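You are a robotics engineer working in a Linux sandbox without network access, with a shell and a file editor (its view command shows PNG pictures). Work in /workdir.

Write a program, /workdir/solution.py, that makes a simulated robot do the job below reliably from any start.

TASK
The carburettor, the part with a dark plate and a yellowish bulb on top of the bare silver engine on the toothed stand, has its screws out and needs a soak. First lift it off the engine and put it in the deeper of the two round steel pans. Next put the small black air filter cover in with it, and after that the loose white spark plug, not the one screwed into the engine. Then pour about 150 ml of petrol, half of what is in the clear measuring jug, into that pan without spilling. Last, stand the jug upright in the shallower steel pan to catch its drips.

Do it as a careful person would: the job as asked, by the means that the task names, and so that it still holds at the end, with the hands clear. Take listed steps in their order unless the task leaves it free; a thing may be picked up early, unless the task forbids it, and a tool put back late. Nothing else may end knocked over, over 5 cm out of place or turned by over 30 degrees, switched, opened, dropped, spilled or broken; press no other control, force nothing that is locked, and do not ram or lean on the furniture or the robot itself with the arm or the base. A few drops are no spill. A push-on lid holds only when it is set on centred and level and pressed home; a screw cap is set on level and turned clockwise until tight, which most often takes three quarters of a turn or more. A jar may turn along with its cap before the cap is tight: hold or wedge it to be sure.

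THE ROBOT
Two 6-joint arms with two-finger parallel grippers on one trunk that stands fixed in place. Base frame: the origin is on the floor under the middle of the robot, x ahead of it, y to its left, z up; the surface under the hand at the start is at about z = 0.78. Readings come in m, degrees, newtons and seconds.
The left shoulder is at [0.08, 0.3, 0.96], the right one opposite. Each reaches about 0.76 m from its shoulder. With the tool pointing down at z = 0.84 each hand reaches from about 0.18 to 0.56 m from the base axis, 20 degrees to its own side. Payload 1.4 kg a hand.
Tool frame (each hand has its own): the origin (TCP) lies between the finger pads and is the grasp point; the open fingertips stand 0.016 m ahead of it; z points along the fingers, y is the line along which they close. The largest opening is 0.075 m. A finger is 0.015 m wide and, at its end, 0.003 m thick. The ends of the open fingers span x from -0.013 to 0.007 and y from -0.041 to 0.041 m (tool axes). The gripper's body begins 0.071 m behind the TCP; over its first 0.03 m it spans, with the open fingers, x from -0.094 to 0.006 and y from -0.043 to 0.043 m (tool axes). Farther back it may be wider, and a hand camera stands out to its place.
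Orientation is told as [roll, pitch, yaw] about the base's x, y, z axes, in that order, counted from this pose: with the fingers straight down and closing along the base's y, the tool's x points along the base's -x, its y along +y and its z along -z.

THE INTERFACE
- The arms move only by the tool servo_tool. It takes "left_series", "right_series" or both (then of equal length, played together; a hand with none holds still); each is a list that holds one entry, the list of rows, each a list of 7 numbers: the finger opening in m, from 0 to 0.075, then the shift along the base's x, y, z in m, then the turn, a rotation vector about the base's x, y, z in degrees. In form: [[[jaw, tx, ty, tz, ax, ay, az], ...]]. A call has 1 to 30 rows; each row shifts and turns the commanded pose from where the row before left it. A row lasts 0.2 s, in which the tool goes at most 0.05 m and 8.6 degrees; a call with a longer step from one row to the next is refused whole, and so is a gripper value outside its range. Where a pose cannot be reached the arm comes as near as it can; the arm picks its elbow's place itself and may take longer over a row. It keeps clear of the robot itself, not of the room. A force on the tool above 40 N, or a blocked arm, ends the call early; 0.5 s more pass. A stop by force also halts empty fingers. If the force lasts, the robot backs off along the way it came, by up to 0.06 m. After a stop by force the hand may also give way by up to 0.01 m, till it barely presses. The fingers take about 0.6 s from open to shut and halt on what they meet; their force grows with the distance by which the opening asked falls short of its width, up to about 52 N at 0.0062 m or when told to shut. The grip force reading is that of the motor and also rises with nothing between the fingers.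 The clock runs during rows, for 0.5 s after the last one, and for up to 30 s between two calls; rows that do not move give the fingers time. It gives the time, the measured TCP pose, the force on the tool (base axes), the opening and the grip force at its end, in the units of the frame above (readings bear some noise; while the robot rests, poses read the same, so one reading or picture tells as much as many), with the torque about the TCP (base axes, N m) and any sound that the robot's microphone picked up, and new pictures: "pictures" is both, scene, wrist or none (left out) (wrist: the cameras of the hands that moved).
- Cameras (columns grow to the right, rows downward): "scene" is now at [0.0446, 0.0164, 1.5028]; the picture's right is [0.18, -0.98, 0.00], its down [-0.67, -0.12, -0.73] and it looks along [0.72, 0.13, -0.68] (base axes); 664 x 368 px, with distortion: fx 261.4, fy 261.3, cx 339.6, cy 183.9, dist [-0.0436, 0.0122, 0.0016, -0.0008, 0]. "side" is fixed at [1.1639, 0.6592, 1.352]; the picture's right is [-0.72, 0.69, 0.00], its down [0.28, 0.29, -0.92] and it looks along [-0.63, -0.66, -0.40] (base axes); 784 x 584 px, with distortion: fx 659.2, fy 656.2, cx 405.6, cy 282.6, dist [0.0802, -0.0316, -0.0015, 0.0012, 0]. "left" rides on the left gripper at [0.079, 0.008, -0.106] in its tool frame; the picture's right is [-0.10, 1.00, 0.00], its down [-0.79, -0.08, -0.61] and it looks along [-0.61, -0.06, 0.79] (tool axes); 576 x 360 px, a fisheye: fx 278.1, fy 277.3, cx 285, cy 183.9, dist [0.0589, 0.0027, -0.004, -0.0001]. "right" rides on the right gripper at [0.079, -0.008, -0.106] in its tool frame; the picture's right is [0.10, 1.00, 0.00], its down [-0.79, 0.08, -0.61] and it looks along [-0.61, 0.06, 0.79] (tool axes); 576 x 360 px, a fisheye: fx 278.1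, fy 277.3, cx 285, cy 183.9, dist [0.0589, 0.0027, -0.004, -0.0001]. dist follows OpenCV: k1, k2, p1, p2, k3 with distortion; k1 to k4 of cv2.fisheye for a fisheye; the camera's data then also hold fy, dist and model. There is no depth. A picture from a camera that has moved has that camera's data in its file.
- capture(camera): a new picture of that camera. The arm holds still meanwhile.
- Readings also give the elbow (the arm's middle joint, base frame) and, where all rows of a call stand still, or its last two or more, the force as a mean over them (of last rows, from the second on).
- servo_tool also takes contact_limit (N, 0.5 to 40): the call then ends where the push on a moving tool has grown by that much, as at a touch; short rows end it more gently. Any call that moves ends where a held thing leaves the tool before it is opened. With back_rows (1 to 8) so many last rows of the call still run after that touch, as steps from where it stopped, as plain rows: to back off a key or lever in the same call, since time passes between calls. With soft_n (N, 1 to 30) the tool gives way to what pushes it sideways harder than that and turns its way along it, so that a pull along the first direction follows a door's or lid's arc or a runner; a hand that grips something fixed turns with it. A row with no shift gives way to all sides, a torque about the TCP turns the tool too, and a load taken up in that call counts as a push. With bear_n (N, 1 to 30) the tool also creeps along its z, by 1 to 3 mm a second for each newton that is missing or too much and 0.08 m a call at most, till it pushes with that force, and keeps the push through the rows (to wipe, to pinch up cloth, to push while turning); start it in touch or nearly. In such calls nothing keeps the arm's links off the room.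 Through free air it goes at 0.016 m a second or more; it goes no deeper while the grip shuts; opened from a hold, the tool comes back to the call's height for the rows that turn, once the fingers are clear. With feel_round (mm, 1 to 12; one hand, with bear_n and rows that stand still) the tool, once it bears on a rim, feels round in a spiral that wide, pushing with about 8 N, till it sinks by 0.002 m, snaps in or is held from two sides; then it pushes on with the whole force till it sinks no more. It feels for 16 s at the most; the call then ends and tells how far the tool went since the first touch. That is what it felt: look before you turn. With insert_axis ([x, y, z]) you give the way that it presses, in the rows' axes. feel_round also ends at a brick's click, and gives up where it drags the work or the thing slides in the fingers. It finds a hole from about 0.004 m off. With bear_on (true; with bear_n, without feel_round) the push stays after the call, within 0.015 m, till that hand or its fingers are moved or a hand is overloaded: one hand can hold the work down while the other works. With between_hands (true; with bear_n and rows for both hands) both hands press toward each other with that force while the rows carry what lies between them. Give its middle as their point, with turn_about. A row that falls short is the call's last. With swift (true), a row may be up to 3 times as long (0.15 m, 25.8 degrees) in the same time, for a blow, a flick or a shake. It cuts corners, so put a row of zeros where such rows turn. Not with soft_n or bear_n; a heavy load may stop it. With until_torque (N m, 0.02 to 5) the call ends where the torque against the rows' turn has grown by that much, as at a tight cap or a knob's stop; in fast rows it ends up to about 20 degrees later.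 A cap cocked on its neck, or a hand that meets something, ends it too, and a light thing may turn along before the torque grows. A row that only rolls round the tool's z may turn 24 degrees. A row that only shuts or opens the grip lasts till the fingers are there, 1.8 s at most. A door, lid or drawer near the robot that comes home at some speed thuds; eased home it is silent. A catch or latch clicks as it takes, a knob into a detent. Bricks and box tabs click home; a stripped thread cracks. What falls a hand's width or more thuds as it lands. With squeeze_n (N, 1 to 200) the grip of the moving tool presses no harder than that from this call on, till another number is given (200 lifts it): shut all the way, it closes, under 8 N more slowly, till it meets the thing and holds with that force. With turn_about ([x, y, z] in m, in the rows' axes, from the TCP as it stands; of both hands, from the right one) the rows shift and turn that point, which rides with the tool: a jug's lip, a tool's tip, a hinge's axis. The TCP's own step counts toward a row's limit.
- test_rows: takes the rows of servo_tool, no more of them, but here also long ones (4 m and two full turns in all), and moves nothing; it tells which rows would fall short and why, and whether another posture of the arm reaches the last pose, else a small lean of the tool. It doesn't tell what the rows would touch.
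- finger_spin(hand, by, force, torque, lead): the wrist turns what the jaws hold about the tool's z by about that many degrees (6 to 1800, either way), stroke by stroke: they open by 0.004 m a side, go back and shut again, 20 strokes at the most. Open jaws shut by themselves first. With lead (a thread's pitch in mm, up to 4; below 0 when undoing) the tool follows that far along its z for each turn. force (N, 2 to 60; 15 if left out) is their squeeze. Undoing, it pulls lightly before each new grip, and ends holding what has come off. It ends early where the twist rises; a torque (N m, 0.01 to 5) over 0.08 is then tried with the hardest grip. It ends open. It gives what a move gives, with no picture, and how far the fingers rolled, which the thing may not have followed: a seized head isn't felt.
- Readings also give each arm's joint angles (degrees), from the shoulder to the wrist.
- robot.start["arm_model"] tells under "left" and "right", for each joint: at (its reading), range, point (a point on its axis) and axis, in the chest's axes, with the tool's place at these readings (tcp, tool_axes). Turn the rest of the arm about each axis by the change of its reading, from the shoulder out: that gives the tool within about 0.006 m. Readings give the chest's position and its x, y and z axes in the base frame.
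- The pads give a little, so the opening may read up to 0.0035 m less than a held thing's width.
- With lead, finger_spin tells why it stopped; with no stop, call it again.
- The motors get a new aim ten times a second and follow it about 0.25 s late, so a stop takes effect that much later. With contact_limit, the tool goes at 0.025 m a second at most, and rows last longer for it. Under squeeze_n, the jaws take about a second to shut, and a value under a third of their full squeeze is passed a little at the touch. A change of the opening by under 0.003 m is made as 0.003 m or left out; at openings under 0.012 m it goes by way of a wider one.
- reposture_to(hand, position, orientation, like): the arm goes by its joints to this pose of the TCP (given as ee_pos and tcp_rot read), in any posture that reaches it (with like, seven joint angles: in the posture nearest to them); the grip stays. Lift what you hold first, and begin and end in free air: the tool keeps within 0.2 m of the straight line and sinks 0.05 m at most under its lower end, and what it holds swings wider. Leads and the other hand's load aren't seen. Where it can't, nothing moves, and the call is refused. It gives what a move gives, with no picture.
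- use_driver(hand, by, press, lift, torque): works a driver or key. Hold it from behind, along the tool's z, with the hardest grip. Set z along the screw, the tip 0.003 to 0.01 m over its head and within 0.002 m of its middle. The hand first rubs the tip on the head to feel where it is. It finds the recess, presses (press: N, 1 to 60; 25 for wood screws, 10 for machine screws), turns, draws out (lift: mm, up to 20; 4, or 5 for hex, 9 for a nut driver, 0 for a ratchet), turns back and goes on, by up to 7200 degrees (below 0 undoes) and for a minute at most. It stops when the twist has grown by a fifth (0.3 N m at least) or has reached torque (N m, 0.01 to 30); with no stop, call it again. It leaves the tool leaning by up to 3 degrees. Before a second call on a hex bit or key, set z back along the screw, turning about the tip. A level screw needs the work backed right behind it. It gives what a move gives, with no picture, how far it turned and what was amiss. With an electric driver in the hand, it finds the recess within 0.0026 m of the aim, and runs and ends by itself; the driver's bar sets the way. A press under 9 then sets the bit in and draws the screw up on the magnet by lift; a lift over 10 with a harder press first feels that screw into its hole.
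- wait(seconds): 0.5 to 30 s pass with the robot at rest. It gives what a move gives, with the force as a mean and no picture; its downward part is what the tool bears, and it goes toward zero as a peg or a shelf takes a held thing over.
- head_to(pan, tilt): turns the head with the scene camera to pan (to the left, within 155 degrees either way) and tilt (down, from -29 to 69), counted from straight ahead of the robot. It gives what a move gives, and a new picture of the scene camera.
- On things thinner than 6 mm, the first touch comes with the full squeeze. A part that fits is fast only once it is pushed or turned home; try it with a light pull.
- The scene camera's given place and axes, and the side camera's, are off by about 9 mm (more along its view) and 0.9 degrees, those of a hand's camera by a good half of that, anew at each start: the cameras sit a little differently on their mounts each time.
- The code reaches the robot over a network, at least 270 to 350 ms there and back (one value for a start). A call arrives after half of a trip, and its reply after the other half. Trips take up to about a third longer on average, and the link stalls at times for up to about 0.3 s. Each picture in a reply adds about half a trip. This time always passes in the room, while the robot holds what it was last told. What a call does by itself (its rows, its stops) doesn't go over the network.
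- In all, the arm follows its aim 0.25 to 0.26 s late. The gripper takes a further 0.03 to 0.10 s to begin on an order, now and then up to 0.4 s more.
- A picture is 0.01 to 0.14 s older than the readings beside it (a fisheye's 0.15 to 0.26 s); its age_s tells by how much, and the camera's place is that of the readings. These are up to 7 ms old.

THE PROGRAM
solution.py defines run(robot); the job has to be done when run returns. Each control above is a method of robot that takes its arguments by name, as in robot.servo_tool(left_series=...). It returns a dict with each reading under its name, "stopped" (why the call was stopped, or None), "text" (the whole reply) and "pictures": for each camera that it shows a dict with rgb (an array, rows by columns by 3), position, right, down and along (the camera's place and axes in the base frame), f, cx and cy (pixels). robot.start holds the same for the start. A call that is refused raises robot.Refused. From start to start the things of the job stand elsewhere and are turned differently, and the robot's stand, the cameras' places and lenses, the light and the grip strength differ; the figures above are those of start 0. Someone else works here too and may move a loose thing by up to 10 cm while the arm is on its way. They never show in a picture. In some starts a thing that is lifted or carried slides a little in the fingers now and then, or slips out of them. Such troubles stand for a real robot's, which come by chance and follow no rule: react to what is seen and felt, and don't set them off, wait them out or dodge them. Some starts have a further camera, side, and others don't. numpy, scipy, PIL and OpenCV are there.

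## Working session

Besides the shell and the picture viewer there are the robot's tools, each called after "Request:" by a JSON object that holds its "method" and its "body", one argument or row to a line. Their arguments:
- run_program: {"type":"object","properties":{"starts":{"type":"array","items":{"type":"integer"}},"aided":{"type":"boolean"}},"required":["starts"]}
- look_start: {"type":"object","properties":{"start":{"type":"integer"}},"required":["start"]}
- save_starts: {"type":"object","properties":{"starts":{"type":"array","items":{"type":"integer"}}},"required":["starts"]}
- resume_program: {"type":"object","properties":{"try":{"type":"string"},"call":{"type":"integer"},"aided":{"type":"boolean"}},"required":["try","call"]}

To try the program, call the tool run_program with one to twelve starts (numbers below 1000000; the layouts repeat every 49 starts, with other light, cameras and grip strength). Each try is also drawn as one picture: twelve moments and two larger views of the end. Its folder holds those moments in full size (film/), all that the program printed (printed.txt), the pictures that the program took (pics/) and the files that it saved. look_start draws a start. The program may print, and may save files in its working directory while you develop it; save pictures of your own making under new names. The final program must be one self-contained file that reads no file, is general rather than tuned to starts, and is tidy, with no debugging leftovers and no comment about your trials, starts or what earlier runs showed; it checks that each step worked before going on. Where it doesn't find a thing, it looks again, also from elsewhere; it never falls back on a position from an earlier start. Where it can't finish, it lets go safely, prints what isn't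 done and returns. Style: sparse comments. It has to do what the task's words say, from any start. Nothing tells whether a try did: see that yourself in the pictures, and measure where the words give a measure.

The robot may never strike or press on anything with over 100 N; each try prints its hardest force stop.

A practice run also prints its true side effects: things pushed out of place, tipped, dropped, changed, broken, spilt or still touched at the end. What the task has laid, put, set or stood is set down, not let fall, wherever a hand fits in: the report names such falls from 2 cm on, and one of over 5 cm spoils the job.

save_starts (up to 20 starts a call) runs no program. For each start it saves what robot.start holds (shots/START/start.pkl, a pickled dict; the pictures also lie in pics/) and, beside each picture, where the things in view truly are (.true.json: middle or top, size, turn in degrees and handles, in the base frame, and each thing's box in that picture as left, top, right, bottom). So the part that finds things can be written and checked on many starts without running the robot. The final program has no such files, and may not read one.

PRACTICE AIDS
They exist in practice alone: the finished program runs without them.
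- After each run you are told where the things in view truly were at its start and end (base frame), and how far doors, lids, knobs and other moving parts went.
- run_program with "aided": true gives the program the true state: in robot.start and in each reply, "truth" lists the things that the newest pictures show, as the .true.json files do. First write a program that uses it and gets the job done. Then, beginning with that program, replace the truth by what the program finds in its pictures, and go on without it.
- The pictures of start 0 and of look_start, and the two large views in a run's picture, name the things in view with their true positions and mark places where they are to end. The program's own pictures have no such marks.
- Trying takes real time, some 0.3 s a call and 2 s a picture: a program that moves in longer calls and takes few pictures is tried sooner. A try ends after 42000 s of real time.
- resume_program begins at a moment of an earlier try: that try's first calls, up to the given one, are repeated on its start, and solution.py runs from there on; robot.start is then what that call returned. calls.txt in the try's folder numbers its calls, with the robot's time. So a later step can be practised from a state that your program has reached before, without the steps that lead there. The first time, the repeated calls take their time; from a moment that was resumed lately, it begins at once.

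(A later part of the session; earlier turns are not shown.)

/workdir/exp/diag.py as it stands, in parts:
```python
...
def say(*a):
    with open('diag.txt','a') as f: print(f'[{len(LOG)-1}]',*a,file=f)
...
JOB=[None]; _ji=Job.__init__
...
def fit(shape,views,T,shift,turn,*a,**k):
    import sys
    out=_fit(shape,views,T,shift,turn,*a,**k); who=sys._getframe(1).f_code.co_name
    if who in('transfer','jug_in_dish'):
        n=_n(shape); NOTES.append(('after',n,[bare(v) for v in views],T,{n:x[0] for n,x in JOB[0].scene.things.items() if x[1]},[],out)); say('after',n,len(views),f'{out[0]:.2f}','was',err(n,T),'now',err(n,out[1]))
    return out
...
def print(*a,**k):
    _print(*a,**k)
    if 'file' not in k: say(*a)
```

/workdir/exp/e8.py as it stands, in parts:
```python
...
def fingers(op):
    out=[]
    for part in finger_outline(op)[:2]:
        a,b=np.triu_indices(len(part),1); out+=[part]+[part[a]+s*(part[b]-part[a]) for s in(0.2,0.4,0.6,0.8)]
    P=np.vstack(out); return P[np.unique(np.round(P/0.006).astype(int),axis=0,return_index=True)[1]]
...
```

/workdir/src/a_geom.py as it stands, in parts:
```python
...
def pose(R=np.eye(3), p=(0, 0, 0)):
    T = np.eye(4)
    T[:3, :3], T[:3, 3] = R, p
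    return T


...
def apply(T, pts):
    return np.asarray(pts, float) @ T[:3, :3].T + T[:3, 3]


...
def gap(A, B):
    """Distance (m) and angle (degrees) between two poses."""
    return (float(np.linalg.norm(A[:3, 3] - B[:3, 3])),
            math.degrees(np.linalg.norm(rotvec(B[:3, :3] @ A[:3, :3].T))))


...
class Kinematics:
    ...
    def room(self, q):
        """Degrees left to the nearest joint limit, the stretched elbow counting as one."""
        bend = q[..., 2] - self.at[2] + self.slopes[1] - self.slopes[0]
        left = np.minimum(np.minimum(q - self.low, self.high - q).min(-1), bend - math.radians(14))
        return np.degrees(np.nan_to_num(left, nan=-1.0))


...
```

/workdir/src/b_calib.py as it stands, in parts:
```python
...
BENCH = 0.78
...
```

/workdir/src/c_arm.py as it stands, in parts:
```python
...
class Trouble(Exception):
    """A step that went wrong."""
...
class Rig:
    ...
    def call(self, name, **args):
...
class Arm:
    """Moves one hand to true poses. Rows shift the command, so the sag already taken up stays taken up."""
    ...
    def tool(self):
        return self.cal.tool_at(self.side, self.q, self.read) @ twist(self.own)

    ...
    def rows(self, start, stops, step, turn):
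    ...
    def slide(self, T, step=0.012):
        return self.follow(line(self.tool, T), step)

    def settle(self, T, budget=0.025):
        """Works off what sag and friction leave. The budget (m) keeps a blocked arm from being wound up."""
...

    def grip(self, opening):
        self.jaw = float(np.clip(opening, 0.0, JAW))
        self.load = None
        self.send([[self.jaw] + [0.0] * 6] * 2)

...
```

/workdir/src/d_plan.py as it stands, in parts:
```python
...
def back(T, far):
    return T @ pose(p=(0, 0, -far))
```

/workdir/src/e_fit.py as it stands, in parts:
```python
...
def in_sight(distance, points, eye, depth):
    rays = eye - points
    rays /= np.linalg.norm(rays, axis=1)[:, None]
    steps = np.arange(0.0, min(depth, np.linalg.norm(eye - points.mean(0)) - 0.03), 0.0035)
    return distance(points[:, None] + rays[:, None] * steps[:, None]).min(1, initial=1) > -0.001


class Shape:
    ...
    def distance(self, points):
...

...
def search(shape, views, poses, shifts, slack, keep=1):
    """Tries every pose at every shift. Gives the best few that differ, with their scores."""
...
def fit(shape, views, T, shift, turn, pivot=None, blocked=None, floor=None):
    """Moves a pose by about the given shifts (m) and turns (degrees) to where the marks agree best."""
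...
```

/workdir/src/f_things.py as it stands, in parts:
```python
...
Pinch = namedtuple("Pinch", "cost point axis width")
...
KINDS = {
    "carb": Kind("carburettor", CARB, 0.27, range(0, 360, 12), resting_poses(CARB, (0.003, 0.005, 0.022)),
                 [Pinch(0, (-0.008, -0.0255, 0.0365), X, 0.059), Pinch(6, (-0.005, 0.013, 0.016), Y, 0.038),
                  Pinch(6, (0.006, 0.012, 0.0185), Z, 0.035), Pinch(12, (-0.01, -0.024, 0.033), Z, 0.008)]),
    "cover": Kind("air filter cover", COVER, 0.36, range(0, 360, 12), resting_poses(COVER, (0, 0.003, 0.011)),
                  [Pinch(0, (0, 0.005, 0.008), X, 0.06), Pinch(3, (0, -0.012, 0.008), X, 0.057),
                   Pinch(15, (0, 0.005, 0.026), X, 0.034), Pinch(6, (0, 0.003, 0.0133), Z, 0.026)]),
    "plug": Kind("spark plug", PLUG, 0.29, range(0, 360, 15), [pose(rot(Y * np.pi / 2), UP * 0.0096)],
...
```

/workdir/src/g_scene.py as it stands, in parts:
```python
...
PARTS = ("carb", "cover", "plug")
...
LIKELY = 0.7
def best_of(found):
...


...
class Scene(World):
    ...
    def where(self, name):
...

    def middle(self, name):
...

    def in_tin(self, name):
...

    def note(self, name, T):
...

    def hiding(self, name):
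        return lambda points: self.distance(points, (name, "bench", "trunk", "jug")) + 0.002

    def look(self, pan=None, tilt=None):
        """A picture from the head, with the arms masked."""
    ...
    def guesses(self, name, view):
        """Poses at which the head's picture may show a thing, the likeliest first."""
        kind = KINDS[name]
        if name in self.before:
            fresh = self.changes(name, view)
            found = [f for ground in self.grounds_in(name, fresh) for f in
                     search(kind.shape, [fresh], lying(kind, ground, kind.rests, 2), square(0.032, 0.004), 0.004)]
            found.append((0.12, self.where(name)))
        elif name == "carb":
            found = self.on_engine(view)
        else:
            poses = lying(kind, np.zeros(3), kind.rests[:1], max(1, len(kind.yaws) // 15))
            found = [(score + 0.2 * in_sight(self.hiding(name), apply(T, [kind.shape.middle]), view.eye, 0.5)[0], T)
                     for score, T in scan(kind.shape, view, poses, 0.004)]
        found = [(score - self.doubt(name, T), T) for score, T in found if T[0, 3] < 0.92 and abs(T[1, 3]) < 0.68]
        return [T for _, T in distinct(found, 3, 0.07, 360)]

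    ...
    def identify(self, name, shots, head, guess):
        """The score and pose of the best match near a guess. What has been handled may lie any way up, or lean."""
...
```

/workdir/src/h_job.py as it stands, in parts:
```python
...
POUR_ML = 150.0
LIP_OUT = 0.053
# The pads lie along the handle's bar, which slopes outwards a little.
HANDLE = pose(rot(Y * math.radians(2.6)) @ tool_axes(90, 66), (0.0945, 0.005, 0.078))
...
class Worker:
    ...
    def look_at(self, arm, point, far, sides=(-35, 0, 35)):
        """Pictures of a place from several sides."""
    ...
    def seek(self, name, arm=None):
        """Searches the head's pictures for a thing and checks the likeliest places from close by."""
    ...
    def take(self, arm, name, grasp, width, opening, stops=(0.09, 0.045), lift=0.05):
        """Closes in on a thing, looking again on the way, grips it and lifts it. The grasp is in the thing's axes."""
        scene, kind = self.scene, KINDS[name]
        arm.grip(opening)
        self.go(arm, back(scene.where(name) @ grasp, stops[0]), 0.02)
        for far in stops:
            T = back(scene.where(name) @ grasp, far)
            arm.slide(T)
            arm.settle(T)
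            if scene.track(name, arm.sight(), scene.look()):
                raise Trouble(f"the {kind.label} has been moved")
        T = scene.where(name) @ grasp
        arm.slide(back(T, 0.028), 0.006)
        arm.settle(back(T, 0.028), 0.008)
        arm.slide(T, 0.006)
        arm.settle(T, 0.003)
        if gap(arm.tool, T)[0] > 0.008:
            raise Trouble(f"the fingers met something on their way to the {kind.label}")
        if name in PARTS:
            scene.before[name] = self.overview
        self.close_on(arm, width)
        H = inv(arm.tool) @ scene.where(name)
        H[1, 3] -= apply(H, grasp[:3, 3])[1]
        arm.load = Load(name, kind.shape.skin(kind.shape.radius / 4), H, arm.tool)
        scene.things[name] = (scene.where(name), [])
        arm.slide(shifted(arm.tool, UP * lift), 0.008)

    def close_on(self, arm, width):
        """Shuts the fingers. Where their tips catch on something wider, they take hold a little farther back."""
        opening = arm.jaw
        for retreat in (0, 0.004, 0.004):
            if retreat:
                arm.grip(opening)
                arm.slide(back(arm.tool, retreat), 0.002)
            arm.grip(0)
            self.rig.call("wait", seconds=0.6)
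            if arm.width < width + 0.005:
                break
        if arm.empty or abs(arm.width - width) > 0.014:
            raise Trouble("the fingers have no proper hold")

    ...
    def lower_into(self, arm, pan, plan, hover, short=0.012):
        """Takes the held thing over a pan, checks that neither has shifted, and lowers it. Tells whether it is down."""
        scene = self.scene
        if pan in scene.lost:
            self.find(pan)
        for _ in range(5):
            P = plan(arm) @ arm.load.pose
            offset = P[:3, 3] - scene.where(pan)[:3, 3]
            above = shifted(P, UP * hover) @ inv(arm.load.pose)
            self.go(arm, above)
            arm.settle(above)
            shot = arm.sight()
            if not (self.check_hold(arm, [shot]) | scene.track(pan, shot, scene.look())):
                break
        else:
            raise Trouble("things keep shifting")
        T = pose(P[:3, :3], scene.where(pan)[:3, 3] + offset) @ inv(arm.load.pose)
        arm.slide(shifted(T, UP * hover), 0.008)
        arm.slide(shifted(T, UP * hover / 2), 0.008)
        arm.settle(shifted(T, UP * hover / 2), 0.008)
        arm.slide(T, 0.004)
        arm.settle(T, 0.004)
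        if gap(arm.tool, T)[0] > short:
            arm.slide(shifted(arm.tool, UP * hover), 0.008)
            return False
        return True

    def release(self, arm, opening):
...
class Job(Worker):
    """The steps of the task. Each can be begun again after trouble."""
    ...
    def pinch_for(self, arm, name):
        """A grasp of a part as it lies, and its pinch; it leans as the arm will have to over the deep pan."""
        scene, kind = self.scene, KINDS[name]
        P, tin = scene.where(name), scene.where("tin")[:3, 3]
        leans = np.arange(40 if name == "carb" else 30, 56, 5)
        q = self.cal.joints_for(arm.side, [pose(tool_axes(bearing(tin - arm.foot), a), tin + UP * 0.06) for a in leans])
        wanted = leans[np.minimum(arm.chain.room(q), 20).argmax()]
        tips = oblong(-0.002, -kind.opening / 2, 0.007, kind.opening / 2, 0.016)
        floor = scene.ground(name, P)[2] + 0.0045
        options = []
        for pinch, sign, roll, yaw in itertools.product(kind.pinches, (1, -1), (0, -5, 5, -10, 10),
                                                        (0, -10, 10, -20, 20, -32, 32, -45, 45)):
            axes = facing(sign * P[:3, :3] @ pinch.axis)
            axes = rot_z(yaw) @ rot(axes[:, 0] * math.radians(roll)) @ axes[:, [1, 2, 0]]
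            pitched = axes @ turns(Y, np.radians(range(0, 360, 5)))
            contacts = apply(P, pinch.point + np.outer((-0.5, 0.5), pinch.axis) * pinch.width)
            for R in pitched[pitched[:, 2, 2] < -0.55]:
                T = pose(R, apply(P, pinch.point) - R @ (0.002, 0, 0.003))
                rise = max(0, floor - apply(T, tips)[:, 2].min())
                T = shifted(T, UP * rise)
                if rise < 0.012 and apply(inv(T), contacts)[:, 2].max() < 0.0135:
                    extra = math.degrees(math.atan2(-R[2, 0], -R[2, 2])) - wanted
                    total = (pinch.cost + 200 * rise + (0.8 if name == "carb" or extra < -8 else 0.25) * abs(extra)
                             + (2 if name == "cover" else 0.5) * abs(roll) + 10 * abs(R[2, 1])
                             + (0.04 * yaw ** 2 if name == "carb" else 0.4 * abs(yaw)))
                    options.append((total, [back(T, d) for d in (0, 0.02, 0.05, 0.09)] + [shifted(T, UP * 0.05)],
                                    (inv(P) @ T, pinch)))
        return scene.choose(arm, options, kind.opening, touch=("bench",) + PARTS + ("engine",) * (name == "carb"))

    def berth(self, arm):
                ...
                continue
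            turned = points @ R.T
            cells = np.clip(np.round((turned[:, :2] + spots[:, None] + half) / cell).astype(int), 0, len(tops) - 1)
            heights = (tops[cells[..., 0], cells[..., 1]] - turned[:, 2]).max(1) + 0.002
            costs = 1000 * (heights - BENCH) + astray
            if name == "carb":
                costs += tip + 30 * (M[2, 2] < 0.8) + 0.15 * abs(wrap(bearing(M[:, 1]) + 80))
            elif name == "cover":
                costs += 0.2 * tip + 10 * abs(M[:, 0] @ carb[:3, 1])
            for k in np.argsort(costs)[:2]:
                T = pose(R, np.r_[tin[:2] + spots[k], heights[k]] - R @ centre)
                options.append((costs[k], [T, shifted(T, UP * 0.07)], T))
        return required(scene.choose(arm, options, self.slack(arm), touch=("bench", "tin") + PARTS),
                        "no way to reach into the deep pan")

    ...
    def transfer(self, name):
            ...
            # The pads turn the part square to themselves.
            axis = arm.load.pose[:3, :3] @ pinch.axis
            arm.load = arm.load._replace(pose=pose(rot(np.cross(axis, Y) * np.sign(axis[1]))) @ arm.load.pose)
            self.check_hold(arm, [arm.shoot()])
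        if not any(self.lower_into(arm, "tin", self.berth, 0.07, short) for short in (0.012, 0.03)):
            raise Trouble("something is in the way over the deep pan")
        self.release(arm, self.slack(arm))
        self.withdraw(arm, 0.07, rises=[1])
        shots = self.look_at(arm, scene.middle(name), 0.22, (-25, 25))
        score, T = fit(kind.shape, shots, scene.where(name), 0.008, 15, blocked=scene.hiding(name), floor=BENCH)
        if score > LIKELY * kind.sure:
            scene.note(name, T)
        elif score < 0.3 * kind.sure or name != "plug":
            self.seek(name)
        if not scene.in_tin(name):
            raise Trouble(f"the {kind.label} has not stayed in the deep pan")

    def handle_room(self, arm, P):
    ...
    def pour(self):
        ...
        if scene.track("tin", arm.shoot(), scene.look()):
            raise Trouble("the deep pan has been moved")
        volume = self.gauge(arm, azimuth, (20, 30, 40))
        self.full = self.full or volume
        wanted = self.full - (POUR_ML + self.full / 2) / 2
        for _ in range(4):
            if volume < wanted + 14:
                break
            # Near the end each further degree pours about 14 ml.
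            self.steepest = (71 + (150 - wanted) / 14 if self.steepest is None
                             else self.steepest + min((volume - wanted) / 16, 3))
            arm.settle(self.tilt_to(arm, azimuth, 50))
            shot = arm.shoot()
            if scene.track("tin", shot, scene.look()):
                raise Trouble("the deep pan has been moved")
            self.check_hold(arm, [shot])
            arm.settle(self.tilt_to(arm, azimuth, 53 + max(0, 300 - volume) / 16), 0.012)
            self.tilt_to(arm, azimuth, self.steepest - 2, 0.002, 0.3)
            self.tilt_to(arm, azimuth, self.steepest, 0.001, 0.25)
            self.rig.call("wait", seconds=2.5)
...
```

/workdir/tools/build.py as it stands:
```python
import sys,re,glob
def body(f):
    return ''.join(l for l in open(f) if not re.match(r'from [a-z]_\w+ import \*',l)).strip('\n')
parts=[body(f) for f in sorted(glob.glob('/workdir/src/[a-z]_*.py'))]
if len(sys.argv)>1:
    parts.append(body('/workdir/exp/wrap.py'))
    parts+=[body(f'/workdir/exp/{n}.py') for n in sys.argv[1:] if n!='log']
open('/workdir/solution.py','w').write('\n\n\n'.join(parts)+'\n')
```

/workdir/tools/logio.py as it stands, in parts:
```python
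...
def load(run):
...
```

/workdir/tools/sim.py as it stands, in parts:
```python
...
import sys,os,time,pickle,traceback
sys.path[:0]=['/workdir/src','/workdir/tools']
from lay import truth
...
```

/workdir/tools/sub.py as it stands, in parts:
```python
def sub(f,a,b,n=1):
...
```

```bash
cd /workdir && cat > /tmp/e3.py <<'EOF'
import sys; sys.path.insert(0,'/workdir/tools')
from sub import sub
f='src/h_job.py'
sub('src/c_arm.py','''    def grip(self, opening):''','''    def arrive(self, T, step):
        """Goes the last bit to a pose at which the hand may touch something. Gives how far short it stays."""
        self.slide(T, step)
        self.settle(T, np.clip(1.4 * gap(self.tool, T)[0] - 0.001, 0.003, 0.018))
        return gap(self.tool, T)[0]

    def grip(self, opening):''')
sub(f,'''        T = scene.where(name) @ grasp
        arm.slide(back(T, 0.028), 0.006)
        arm.settle(back(T, 0.028), 0.008)
        arm.slide(T, 0.006)
        arm.settle(T, 0.003)
        if gap(arm.tool, T)[0] > 0.008:
            raise Trouble(f"the fingers met something on their way to the {kind.label}")
        if name in PARTS:
            scene.before[name] = self.overview
        self.close_on(arm, width)
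''','''        if name in PARTS:
            scene.before[name] = self.overview
        self.close_on(arm, scene.where(name) @ grasp, width)
''')
sub(f,'''    def close_on(self, arm, width):
        """Shuts the fingers. Where their tips catch on something wider, they take hold a little farther back."""
        opening = arm.jaw
        for retreat in (0, 0.004, 0.004):
            if retreat:
                arm.grip(opening)
                arm.slide(back(arm.tool, retreat), 0.002)
            arm.grip(0)
''','''    def close_on(self, arm, T, width):
        """Shuts the fingers at a pose. Where their tips catch on something wider, they take hold farther back."""
        opening = arm.jaw
        for retreat in (0, 0.004, 0.008):
            if retreat:
                arm.grip(opening)
            arm.slide(back(T, 0.028), 0.006)
            arm.settle(back(T, 0.028), 0.008)
            if arm.arrive(back(T, retreat), 0.006) > 0.007:
                raise Trouble("the fingers have met something on their way")
            arm.grip(0)
''')
sub(f,'''        arm.slide(T, 0.004)
        arm.settle(T, 0.004)
        if gap(arm.tool, T)[0] > short:
''','''        if arm.arrive(T, 0.004) > short:
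''')
sub(f,'''        arm.slide(T, 0.004)
        arm.settle(T, 0.004)
        self.release(''','''        arm.arrive(T, 0.004)
        self.release(''')
sub(f,'''            # Near the end each further degree pours about 14 ml.
            self.steepest = (71 + (150 - wanted) / 14 if self.steepest is None
                             else self.steepest + min((volume - wanted) / 16, 3))
''','''            self.steepest = (HALF_TILT + (POUR_ML - wanted) / ML_PER_DEGREE if self.steepest is None
                             else self.steepest + min(0.9 * (volume - wanted) / ML_PER_DEGREE, 3))
''')
sub(f,'''LIP_OUT = 0.053
''','''# At this tilt the jug holds 150 ml; each degree more or less changes that by so much.
HALF_TILT, ML_PER_DEGREE = 69.5, 15.5
LIP_OUT = 0.053
''')
sub('src/f_things.py','Pinch(15, (0, 0.005, 0.026), X, 0.034)','Pinch(15, (0, 0.005, 0.0295), X, 0.034)')
sub('src/g_scene.py','''            found = [(score + 0.2 * in_sight(self.hiding(name), apply(T, [kind.shape.middle]), view.eye, 0.5)[0], T)
''','''            found = [(score + 0.2 * in_sight(self.hiding(*KINDS), apply(T, [kind.shape.middle]), view.eye, 0.5)[0], T)
''')
sub('src/g_scene.py','''    def hiding(self, name):
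        return lambda points: self.distance(points, (name, "bench", "trunk", "jug")) + 0.002''','''    def hiding(self, *names):
        return lambda points: self.distance(points, (*names, "bench", "trunk", "jug")) + 0.002''')
sub(f,'''        shots = self.look_at(arm, scene.middle(name), 0.22, (-25, 25))
        score, T = fit(kind.shape, shots, scene.where(name), 0.008, 15, blocked=scene.hiding(name), floor=BENCH)
        if score > LIKELY * kind.sure:
            scene.note(name, T)
        elif score < 0.3 * kind.sure or name != "plug":
            self.seek(name)
        if not scene.in_tin(name):
            raise Trouble(f"the {kind.label} has not stayed in the deep pan")
''','''        if not self.lies_in_tin(arm, name):
            raise Trouble(f"the {kind.label} has not stayed in the deep pan")

    def lies_in_tin(self, arm, name):
        """Looks how a part has come to rest. Down in its gap, little shows of the plug."""
        scene, kind = self.scene, KINDS[name]
        shots = self.look_at(arm, scene.middle(name), 0.22, (-25, 25))
        views = shots or [scene.look()]
        score, T = fit(kind.shape, views, scene.where(name), 0.008, 15, blocked=scene.hiding(name), floor=BENCH)
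        if name == "plug" and score > 0.3 * kind.sure:
            return True
        if score < 0.9 * kind.sure:
            score, T = best_of([(score + 0.02, T), scene.identify(name, shots, scene.look(), scene.where(name))])
        if score > LIKELY * kind.sure:
            scene.note(name, T)
        else:
            self.seek(name)
        return scene.in_tin(name)
''')
sub(f,'costs += 0.2 * tip + 10','costs += 0.6 * tip + 10')
sub(f,'wanted = leans[np.minimum(arm.chain.room(q), 20).argmax()]','wanted = leans[np.minimum(arm.chain.room(q), 20 if name == "carb" else 30).argmax()]')
sub('exp/diag.py',"if who in('transfer','jug_in_dish')","if who in('lies_in_tin','jug_in_dish')")
EOF
python /tmp/e3.py; timeout 550 tools/par.sh tools/sim.py 19 25 39 0 28 6 | cut -c1-330; cat src/e_fit.py
```

```text
s  0 cpu 32 calls 152 rows 2009 pics 92 <carb p0 lean50 roll0 off0> ; carb@-11,9,31 y-170 t0 r55 ; <cover p15 lean35 roll0 off20> ; cover@-17,9,64 y0 t0 r41 ; <plug p0 lean30 roll-0 off0> ; plug@45,-15,34 y0 t90 r30 ; jug@-11,-20,88 y-105 t0 r26 ; |Done; poured about 150 of 300 ml.|
s  6 cpu 29 calls 166 rows 2173 pics 100 <carb p0 lean50 roll0 off0> ; carb@-12,1,25 y-160 t0 r66 ; <cover p0 lean30 roll0 off0> ; cover@-15,-0,58 y20 t0 r47 ; <plug p0 lean25 roll-0 off0> ; plug@45,-15,22 y17 t102 r34 ; jug@-372,-217,73 y-75 t0 r38 ; jug@-11,-21,88 y-105 t0 r26 ; |Done; poured about 150 of 300 ml.|
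s 19 cpu 31 calls 170 rows 2198 pics 100 <carb p0 lean40 roll0 off0> ; carb@-11,9,27 y-170 t0 r45 ; <cover p0 lean35 roll0 off0> ; cover@-15,9,61 y20 t0 r35 ; <plug p0 lean35 roll-0 off10> ; plug@46,-11,31 y-69 t76 r25 ; jug@-181,-343,73 y-57 t0 r32 ; jug@5,-20,88 y-60 t0 r49 ; |Done; poured about 150 of 300 ml.|
s 25 cpu 31 calls 152 rows 2036 pics 92 <carb p0 lean40 roll0 off0> ; carb@-11,9,27 y-170 t0 r48 ; <cover p0 lean30 roll0 off0> ; cover@-15,9,66 y180 t12 r33 ; <plug p0 lean35 roll-0 off10> ; plug@49,-5,33 y-69 t76 r29 ; jug@-4,-21,88 y-85 t0 r29 ; |Done; poured about 150 of 300 ml.|
s 28 cpu 30 calls 152 rows 2081 pics 91 <carb p0 lean50 roll0 off0> ; carb@-12,1,25 y-160 t0 r37 ; <cover p0 lean50 roll0 off0> ; cover@-15,-0,58 y-160 t0 r28 ; <plug p0 lean45 roll-0 off20> ; plug@50,4,36 y-59 t75 r25 ; jug@-14,-26,97 y-80 t15 r13 ; |Done; poured about 150 of 300 ml.|
s 39 cpu 30 calls 168 rows 2194 pics 100 <carb p0 lean40 roll0 off0> ; carb@-11,9,27 y-170 t0 r48 ; <cover p3 lean30 roll0 off0> ; cover@-15,9,69 y-0 t12 r35 ; <plug p0 lean35 roll-0 off0> ; plug@48,-6,33 y-59 t78 r30 ; jug@-154,-286,73 y-79 t0 r50 ; jug@5,-19,88 y-60 t0 r29 ; |Done; poured about 150 of 300 ml.|
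from d_plan import *
# Kinds of marks: any edge, a step in brightness, a step in yellowness, red print.
EDGE, LIGHT, WARM, RED = range(4)
BINS = 8
YELLOW = np.float32([-3.2, 7.2, -4.0])


def ring(r, z, at=(0, 0), n=32):
    a = np.linspace(0, 2 * np.pi, n + 1)
    return np.c_[at[0] + r * np.cos(a), at[1] + r * np.sin(a), np.full(n + 1, z)]


def loop(corners, z):
    return np.array([(x, y, z) for x, y in list(corners) + [corners[0]]])


def square(half, step):
    u = np.arange(-round(half / step), round(half / step) + 1) * step
    return np.stack(np.meshgrid(u, u, [0.0]), -1).reshape(-1, 3)


def corners_of(solid):
    kind, a, b = solid[:3]
    if kind == "box":
        return np.stack(np.meshgrid(*zip(a, b)), -1).reshape(-1, 3)
    if kind == "prism":
        return np.vstack([loop(a, z) for z in b])
    if kind == "drum":
        return np.vstack([ring(a, z) for z in b])
    if kind == "wall":
        return np.vstack([ring(r + solid[3], z) for r, z in (a, b)])
    ball = np.vstack([ring(math.cos(t), math.sin(t), n=12) for t in np.linspace(-1.4, 1.4, 7)]) * solid[3]
    return np.vstack([ball + a, ball + b])


def thinned(points, cell):
    return points[np.unique(np.round(points / cell).astype(int), axis=0, return_index=True)[1]]


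def facing(direction):
    z = unit(direction)
    x = unit(np.cross(z, UP if abs(z[2]) < 0.999 else (1, 0, 0)))
    return np.array([x, np.cross(z, x), z]).T


def in_sight(distance, points, eye, depth):
    rays = eye - points
    rays /= np.linalg.norm(rays, axis=1)[:, None]
    steps = np.arange(0.0, min(depth, np.linalg.norm(eye - points.mean(0)) - 0.03), 0.0035)
    return distance(points[:, None] + rays[:, None] * steps[:, None]).min(1, initial=1) > -0.001


class Shape:
    """A thing's solids, and the marks that their outlines and its painted or creased lines leave in a picture."""

    def __init__(self, parts, lines=(), clear=False):
        self.solids = [solid for solid, _ in parts]
        self.parts = [(corners_of(solid), marks) for solid, marks in parts]
        self.lines = [(np.array(points, float), marks) for points, marks in lines]
        self.clear = clear
        points = np.vstack([p for p, _ in self.parts])
        self.hull = points[ConvexHull(points).vertices]
        self.middle = (points.min(0) + points.max(0)) / 2
        self.radius = np.linalg.norm(points - self.middle, axis=1).max()

    def distance(self, points):
        return np.min([solid_distance(solid, points) for solid in self.solids], 0)

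    @functools.cache
    def skin(self, cell):
        """Points all over the surface."""
        spans = [np.arange(a, b + 0.001, 0.002) for a, b in zip(self.hull.min(0), self.hull.max(0))]
        points = np.stack(np.meshgrid(*spans), -1).reshape(-1, 3)
        return thinned(np.vstack([self.hull, points[np.abs(self.distance(points)) < 0.001]]), cell)

    def marks(self, eye, spacing):
        """Rows of point, tangent, kind and weight, as seen from the eye; all in the thing's axes."""
        axes = facing(self.middle - eye)

        def flat(points):
            local = (points - eye) @ axes
            return local[:, :2] / local[:, 2:] * np.linalg.norm(self.middle - eye)

        curves = list(self.lines)
        for points, marks in self.parts:
            order = cv2.convexHull(flat(points).astype(np.float32) * 1000, clockwise=True, returnPoints=False)[:, 0]
            curves.append((points[np.r_[order, order[0]]], marks))
        rows = []
        for points, marks in curves:
            run = np.r_[0, np.cumsum(np.linalg.norm(np.diff(flat(points), axis=0), axis=1) + 1e-9)]
            n = max(min(len(points), 10), round(run[-1] / spacing))
            at = np.interp((np.arange(n) + 0.5) / n * run[-1], run, np.arange(len(run)))
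            along = np.diff(points, axis=0)[at.astype(int)]
            spots = points[at.astype(int)] + along * (at % 1)[:, None]
            rows += [np.c_[spots, along, np.full(n, kind), np.full(n, weight * run[-1] / n)]
                     for kind, weight in marks.items()]
        rows = np.vstack(rows)
        return rows[in_sight(self.distance, rows[:, :3], eye, 0.001 if self.clear else 1.6 * self.radius)]


def edge_filters():
    y, x = np.mgrid[-6:7, -6:7].astype(np.float32)
    for a in np.arange(BINS) * np.pi / BINS:
        along, across = x * math.cos(a) + y * math.sin(a), x * math.sin(a) - y * math.cos(a)
        kernel = across * np.exp(-along ** 2 / 12.5 - across ** 2 / 2)
        yield 2 * kernel / np.abs(kernel).sum()


def blurred(image, sigma):
    if sigma > 3:
        size = (2 * round(sigma * 1.2) + 1,) * 2
        return cv2.blur(cv2.blur(image, size), size)
    return cv2.GaussianBlur(image, (0, 0), sigma)


class Patch:
    """The part of a picture that shows a ball of space, as maps of the marks found there."""

    def __init__(self, view, centre, radius, cell=0.0007):
        self.view = view
        self.far = np.linalg.norm(centre - view.eye)
        self.axes = facing(centre - view.eye)
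        wide = math.tan(math.asin(min(radius / self.far, 0.8)))
        self.f = min(1.2 * view.f[0], self.far / cell, 170 / wide)
        self.half = int(wide * self.f) + 6
        u = np.arange(-self.half, self.half + 1) / self.f
        px = view.project(np.dstack(np.meshgrid(u, u) + (np.ones((len(u),) * 2),)) @ self.axes.T + view.eye)
        self.valid = view.inside(px) * sample(view.clear(), px, cv2.INTER_NEAREST).astype(np.float32)
        rgb = blurred(view.rgb, 0.5 * view.f[0] / self.f) if self.f < 0.8 * view.f[0] else view.rgb
        self.rgb = sample(rgb, px, cv2.INTER_CUBIC)
        self.log = np.log(self.rgb + np.float32(14))
        self.grey = self.log.mean(2)
        edges = np.abs([cv2.filter2D(self.grey, -1, kernel) for kernel in edge_filters()]) * self.valid
        strongest = edges.max(0)
        edges *= (edges / (strongest + 1e-6)) ** 2
        self.edges = np.tanh(edges / (0.02 + 1.5 * blurred(strongest, 3)))
        self.cache = {}

    def maps(self, kind, slack):
        if (kind, slack) in self.cache:
            return self.cache[kind, slack]
        r = slack * self.f / self.far
        if kind in (LIGHT, WARM):
            sigma = max(0.8 * r, 1.0)
            level = blurred(self.grey / 0.4 if kind == LIGHT else self.log @ YELLOW, sigma)
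            gy, gx = np.float32(2.5 * sigma) * np.array(np.gradient(level))
            maps = [np.tanh(gx * math.sin(a) - gy * math.cos(a)) for a in np.arange(BINS) * np.pi / BINS]
        else:
            maps = self.edges
            if kind == RED:
                size = 2 * round(0.003 * self.f / self.far) + 3
                red = cv2.morphologyEx(blurred(self.log[..., 0] - self.log[..., 1], 1.0), cv2.MORPH_TOPHAT,
                                       np.ones((size, size)))
                maps = [np.tanh((red / 0.08) ** 2) * self.valid]
            disc = cv2.getStructuringElement(cv2.MORPH_ELLIPSE, (2 * round(0.5 * r) + 1,) * 2)
            maps = [blurred(cv2.dilate(m, disc), max(0.45 * r, 0.6)) for m in maps]
            maps = [1.6 * (m - blurred(m, 2 * r + 4)) for m in maps]
        self.cache[kind, slack] = np.vstack([m * self.valid for m in maps])
        return self.cache[kind, slack]

    def scorer(self, shape, T, slack, blocked=None):
        """A function that rates poses near T by the marks found, and the share of the marks in view."""
        rows = shape.marks(apply(inv(T), self.view.eye), max(shape.radius / 20, slack * shape.radius / 0.05))
        if not len(rows):
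            return lambda poses: np.zeros(len(poses)), 0.0
        rows[:, 7] /= np.abs(rows[:, 7]).sum()
        if blocked is not None:
            rows[:, 7] *= in_sight(blocked, apply(T, rows[:, :3]), self.view.eye, 0.3)
        local = (apply(T, rows[:, :3]) - self.view.eye) @ self.axes
        along = rows[:, 3:6] @ T[:3, :3].T @ self.axes
        along = along[:, :2] * local[:, 2:] - local[:, :2] * along[:, 2:]
        way = np.round(np.arctan2(along[:, 1], along[:, 0]) / np.pi * BINS).astype(int) % (2 * BINS)
        kinds, size = rows[:, 6].astype(int), 2 * self.half + 1
        weights = np.float32(rows[:, 7] * np.where((way >= BINS) & np.isin(kinds, (LIGHT, WARM)), -1, 1))
        offsets = np.float32((way % BINS) * size * (kinds != RED))
        points = np.float32(np.c_[rows[:, :3], np.ones(len(rows))].T)
        camera = np.array([[self.f, 0, self.half], [0, self.f, self.half], [0, 0, 1]]) @ inv(
            pose(self.axes, self.view.eye))[:3]

        def rate(poses):
            cameras = np.float32(camera @ poses).reshape(-1, 4)
            total = 0
            for kind in set(kinds):
                some = kinds == kind
                x, y, z = (cameras @ points[:, some]).reshape(len(poses), 3, -1).transpose(1, 0, 2)
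                z = np.maximum(z, 0.01)
                total += cv2.remap(self.maps(kind, slack), x / z, np.clip(y / z, 0, size - 1) + offsets[some],
                                   cv2.INTER_LINEAR) @ weights[some]
            return total

        seen = sample(self.valid, local[:, :2] / local[:, 2:] * self.f + self.half)
        return rate, float(seen @ np.abs(weights))


def patches_of(views, centre, radius, cell=0.0007):
    return [Patch(v, centre, radius, cell) for v in views
            if v.inside(v.project(centre), -20) and unit(centre - v.eye) @ v.pose[:3, 2] > 0.4]


def search(shape, views, poses, shifts, slack, keep=1):
    """Tries every pose at every shift. Gives the best few that differ, with their scores."""
    centre = apply(poses[0], shape.middle)
    patches = patches_of(views, centre, shape.radius + np.linalg.norm(shifts, axis=1).max() + 0.01, slack / 3)
    found = []
    for T in poses if patches else ():
        tries = np.tile(T, (len(shifts), 1, 1))
        tries[:, :3, 3] += shifts
        scores = np.mean([p.scorer(shape, T, slack)[0](tries) for p in patches], 0)
        found.append((scores.max(), tries[scores.argmax()]))
    return distinct(found, keep)


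def distinct(found, keep, far=0.015, angle=35):
    best = []
    for score, T in sorted(found, key=lambda f: -f[0]):
        if len(best) < keep and all(np.greater(gap(T, other), (far, angle)).any() for _, other in best):
            best.append((score, T))
    return best


def moved(T, pivot, x):
    """The pose after each row's turn (a rotation vector about the pivot) and shift."""
    R = Rotation.from_rotvec(x[:, :3]).as_matrix()
    out = np.tile(T, (len(x), 1, 1))
    out[:, :3, :3], out[:, :3, 3] = R @ T[:3, :3], R @ (T[:3, 3] - pivot) + pivot + x[:, 3:6]
    return out


def climb(rater, spread, rounds=3):
    """The best score and parameters, from coarse to fine. rater(x, slack) gives a score for rows near x."""
    rng, n = np.random.default_rng(0), len(spread)
    mean, cov = np.zeros(n), np.eye(n) / 3
    for slack in (0.005, 0.0025, 0.001):
        rate = rater(mean * spread, slack)
        cov = 3 * cov + 0.003 * np.eye(n)
        for count in [500] + [200] * rounds:
            z = mean + rng.normal(size=(count, n)) @ np.linalg.cholesky(cov).T
            scores = rate(z * spread)
            elite = z[np.argsort(0.003 * (z ** 2).sum(1) - scores)[:20]]
            mean, cov = elite.mean(0), 0.8 * np.cov(elite.T) + 0.2 * cov
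    return float(scores.max()), mean * spread


def fit(shape, views, T, shift, turn, pivot=None, blocked=None, floor=None):
    """Moves a pose by about the given shifts (m) and turns (degrees) to where the marks agree best."""
    spread = np.r_[np.radians(np.ones(3) * turn), np.ones(3) * shift]
    centre = apply(T, shape.middle)
    patches = patches_of(views, centre, shape.radius + 2.5 * spread[3:].max() + 0.012)
    if not patches:
        return 0.0, T

    def poses(x):
        out = moved(T, centre if pivot is None else pivot, np.atleast_2d(x))
        if floor is not None:
            out[:, 2, 3] = np.maximum(out[:, 2, 3], floor - (out[:, 2, :3] @ shape.hull.T).min(1))
        return out

    def rater(near, slack):
        rates, seen = zip(*[p.scorer(shape, poses(near)[0], slack, blocked) for p in patches])
        return lambda x: sum(rate(poses(x)) for rate in rates) / max(sum(seen), 0.4 * len(seen))

    score, best = climb(rater, spread)
    return score, poses(best)[0]


class Tint:
    """Where pictures show small round spots of one hue (logarithms of red over green and of green over blue)."""

    SIZES = 2.0 ** np.arange(0.5, 4)

    def __init__(self, views, radius, hue):
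        self.views, self.radius, self.maps = views, radius, []
        for view in views:
            hues = -np.diff(np.log(blurred(view.rgb + np.float32(14), 0.8)), axis=2)
            alike = np.exp(-(((hues - np.median(hues, (0, 1)) - hue) / (0.11, 0.19)) ** 2).sum(2)) * view.clear()
            self.maps.append(np.array([blurred(alike, 0.4 * r) - blurred(alike, 1.8 * r) for r in self.SIZES]).clip(0))

    def votes(self, points):
        votes = []
        for view, maps in zip(self.views, self.maps):
            size = self.radius * view.f[0] / np.linalg.norm(points - view.eye, axis=1)
            index = [np.interp(size, self.SIZES, range(len(maps))), *view.project(points).T[::-1]]
            votes.append(ndimage.map_coordinates(maps, index, order=1))
        return np.array(votes)

    def places(self, possible):
        """The places on which two or more pictures agree, with their scores."""
        found = []
        for view, maps in zip(self.views, self.maps):
            best = maps.max(0)
            for ray in view.rays(np.argwhere((best == cv2.dilate(best, np.ones((15, 15)))) & (best > 0.25))[:, ::-1]):
                points = view.eye + np.arange(0.1, 1.0, 0.002)[:, None] * ray
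                scores = np.sort(self.votes(points), 0)[:-1].sum(0) * possible(points)
                found.append((scores.max(), pose(p=points[scores.argmax()])))
        return [(score, T[:3, 3]) for score, T in distinct(found, 4) if score > 0.1]
```

```bash
cd /workdir && cat > exp/drop.py <<'EOF'
import os,re,json
_k=re.search(r'start(\d+)',os.getcwd()); DROP=json.load(open('/workdir/drops.json')).get(_k.group(1) if _k else '',{})
print(DROP)
_send=Arm.send
def _dsend(s,rows,**o):
    n=s.load and s.load.name
    if n=='jug': n='rim' if s.width<0.007 else 'handle' if JOB[0].left_over is None else 'after'
    if n in DROP:
        if len(rows)>DROP[n]:
            k=DROP.pop(n); _send(s,rows[:k]); w=min(0.075,s.width+0.02); say('dropping',n,s.tool[:3,3].round(3))
            s.rig.call('servo_tool',**{f'{s.side}_series':[[[w]+r[1:] for r in rows[k:k+2]]+[[w]+[0.0]*6]*2+[[0.0]*7]]})
            raise Trouble('DEV DROP')
        DROP[n]-=len(rows)
    return _send(s,rows,**o)
Arm.send=_dsend
if DROP.get('only')=='parts':
    def _nop(s): s.full=s.left_over=0
    Job.pour=Job.stand_jug=_nop
if DROP.get('only')=='jug':
    Job.transfer=lambda s,n:None
EOF
cat > drops.json <<'EOF'
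{"50":{"only":"parts","carb":16,"cover":14,"plug":14},
 "52":{"only":"parts","carb":19,"cover":26,"plug":5},
 "53":{"only":"parts","carb":23,"cover":38,"plug":24},
 "56":{"only":"parts","carb":28,"cover":5,"plug":34},
 "57":{"only":"parts","carb":14,"cover":20,"plug":19},
 "60":{"only":"parts","carb":17,"cover":32,"plug":12},
 "73":{"only":"parts","carb":21,"cover":44,"plug":16},
 "76":{"only":"jug","rim":14,"handle":12},
 "80":{"only":"jug","rim":3,"after":8},
 "81":{"only":"jug","handle":4,"after":18}}
EOF
python tools/build.py diag dry drop
```

```text
(no output)
```

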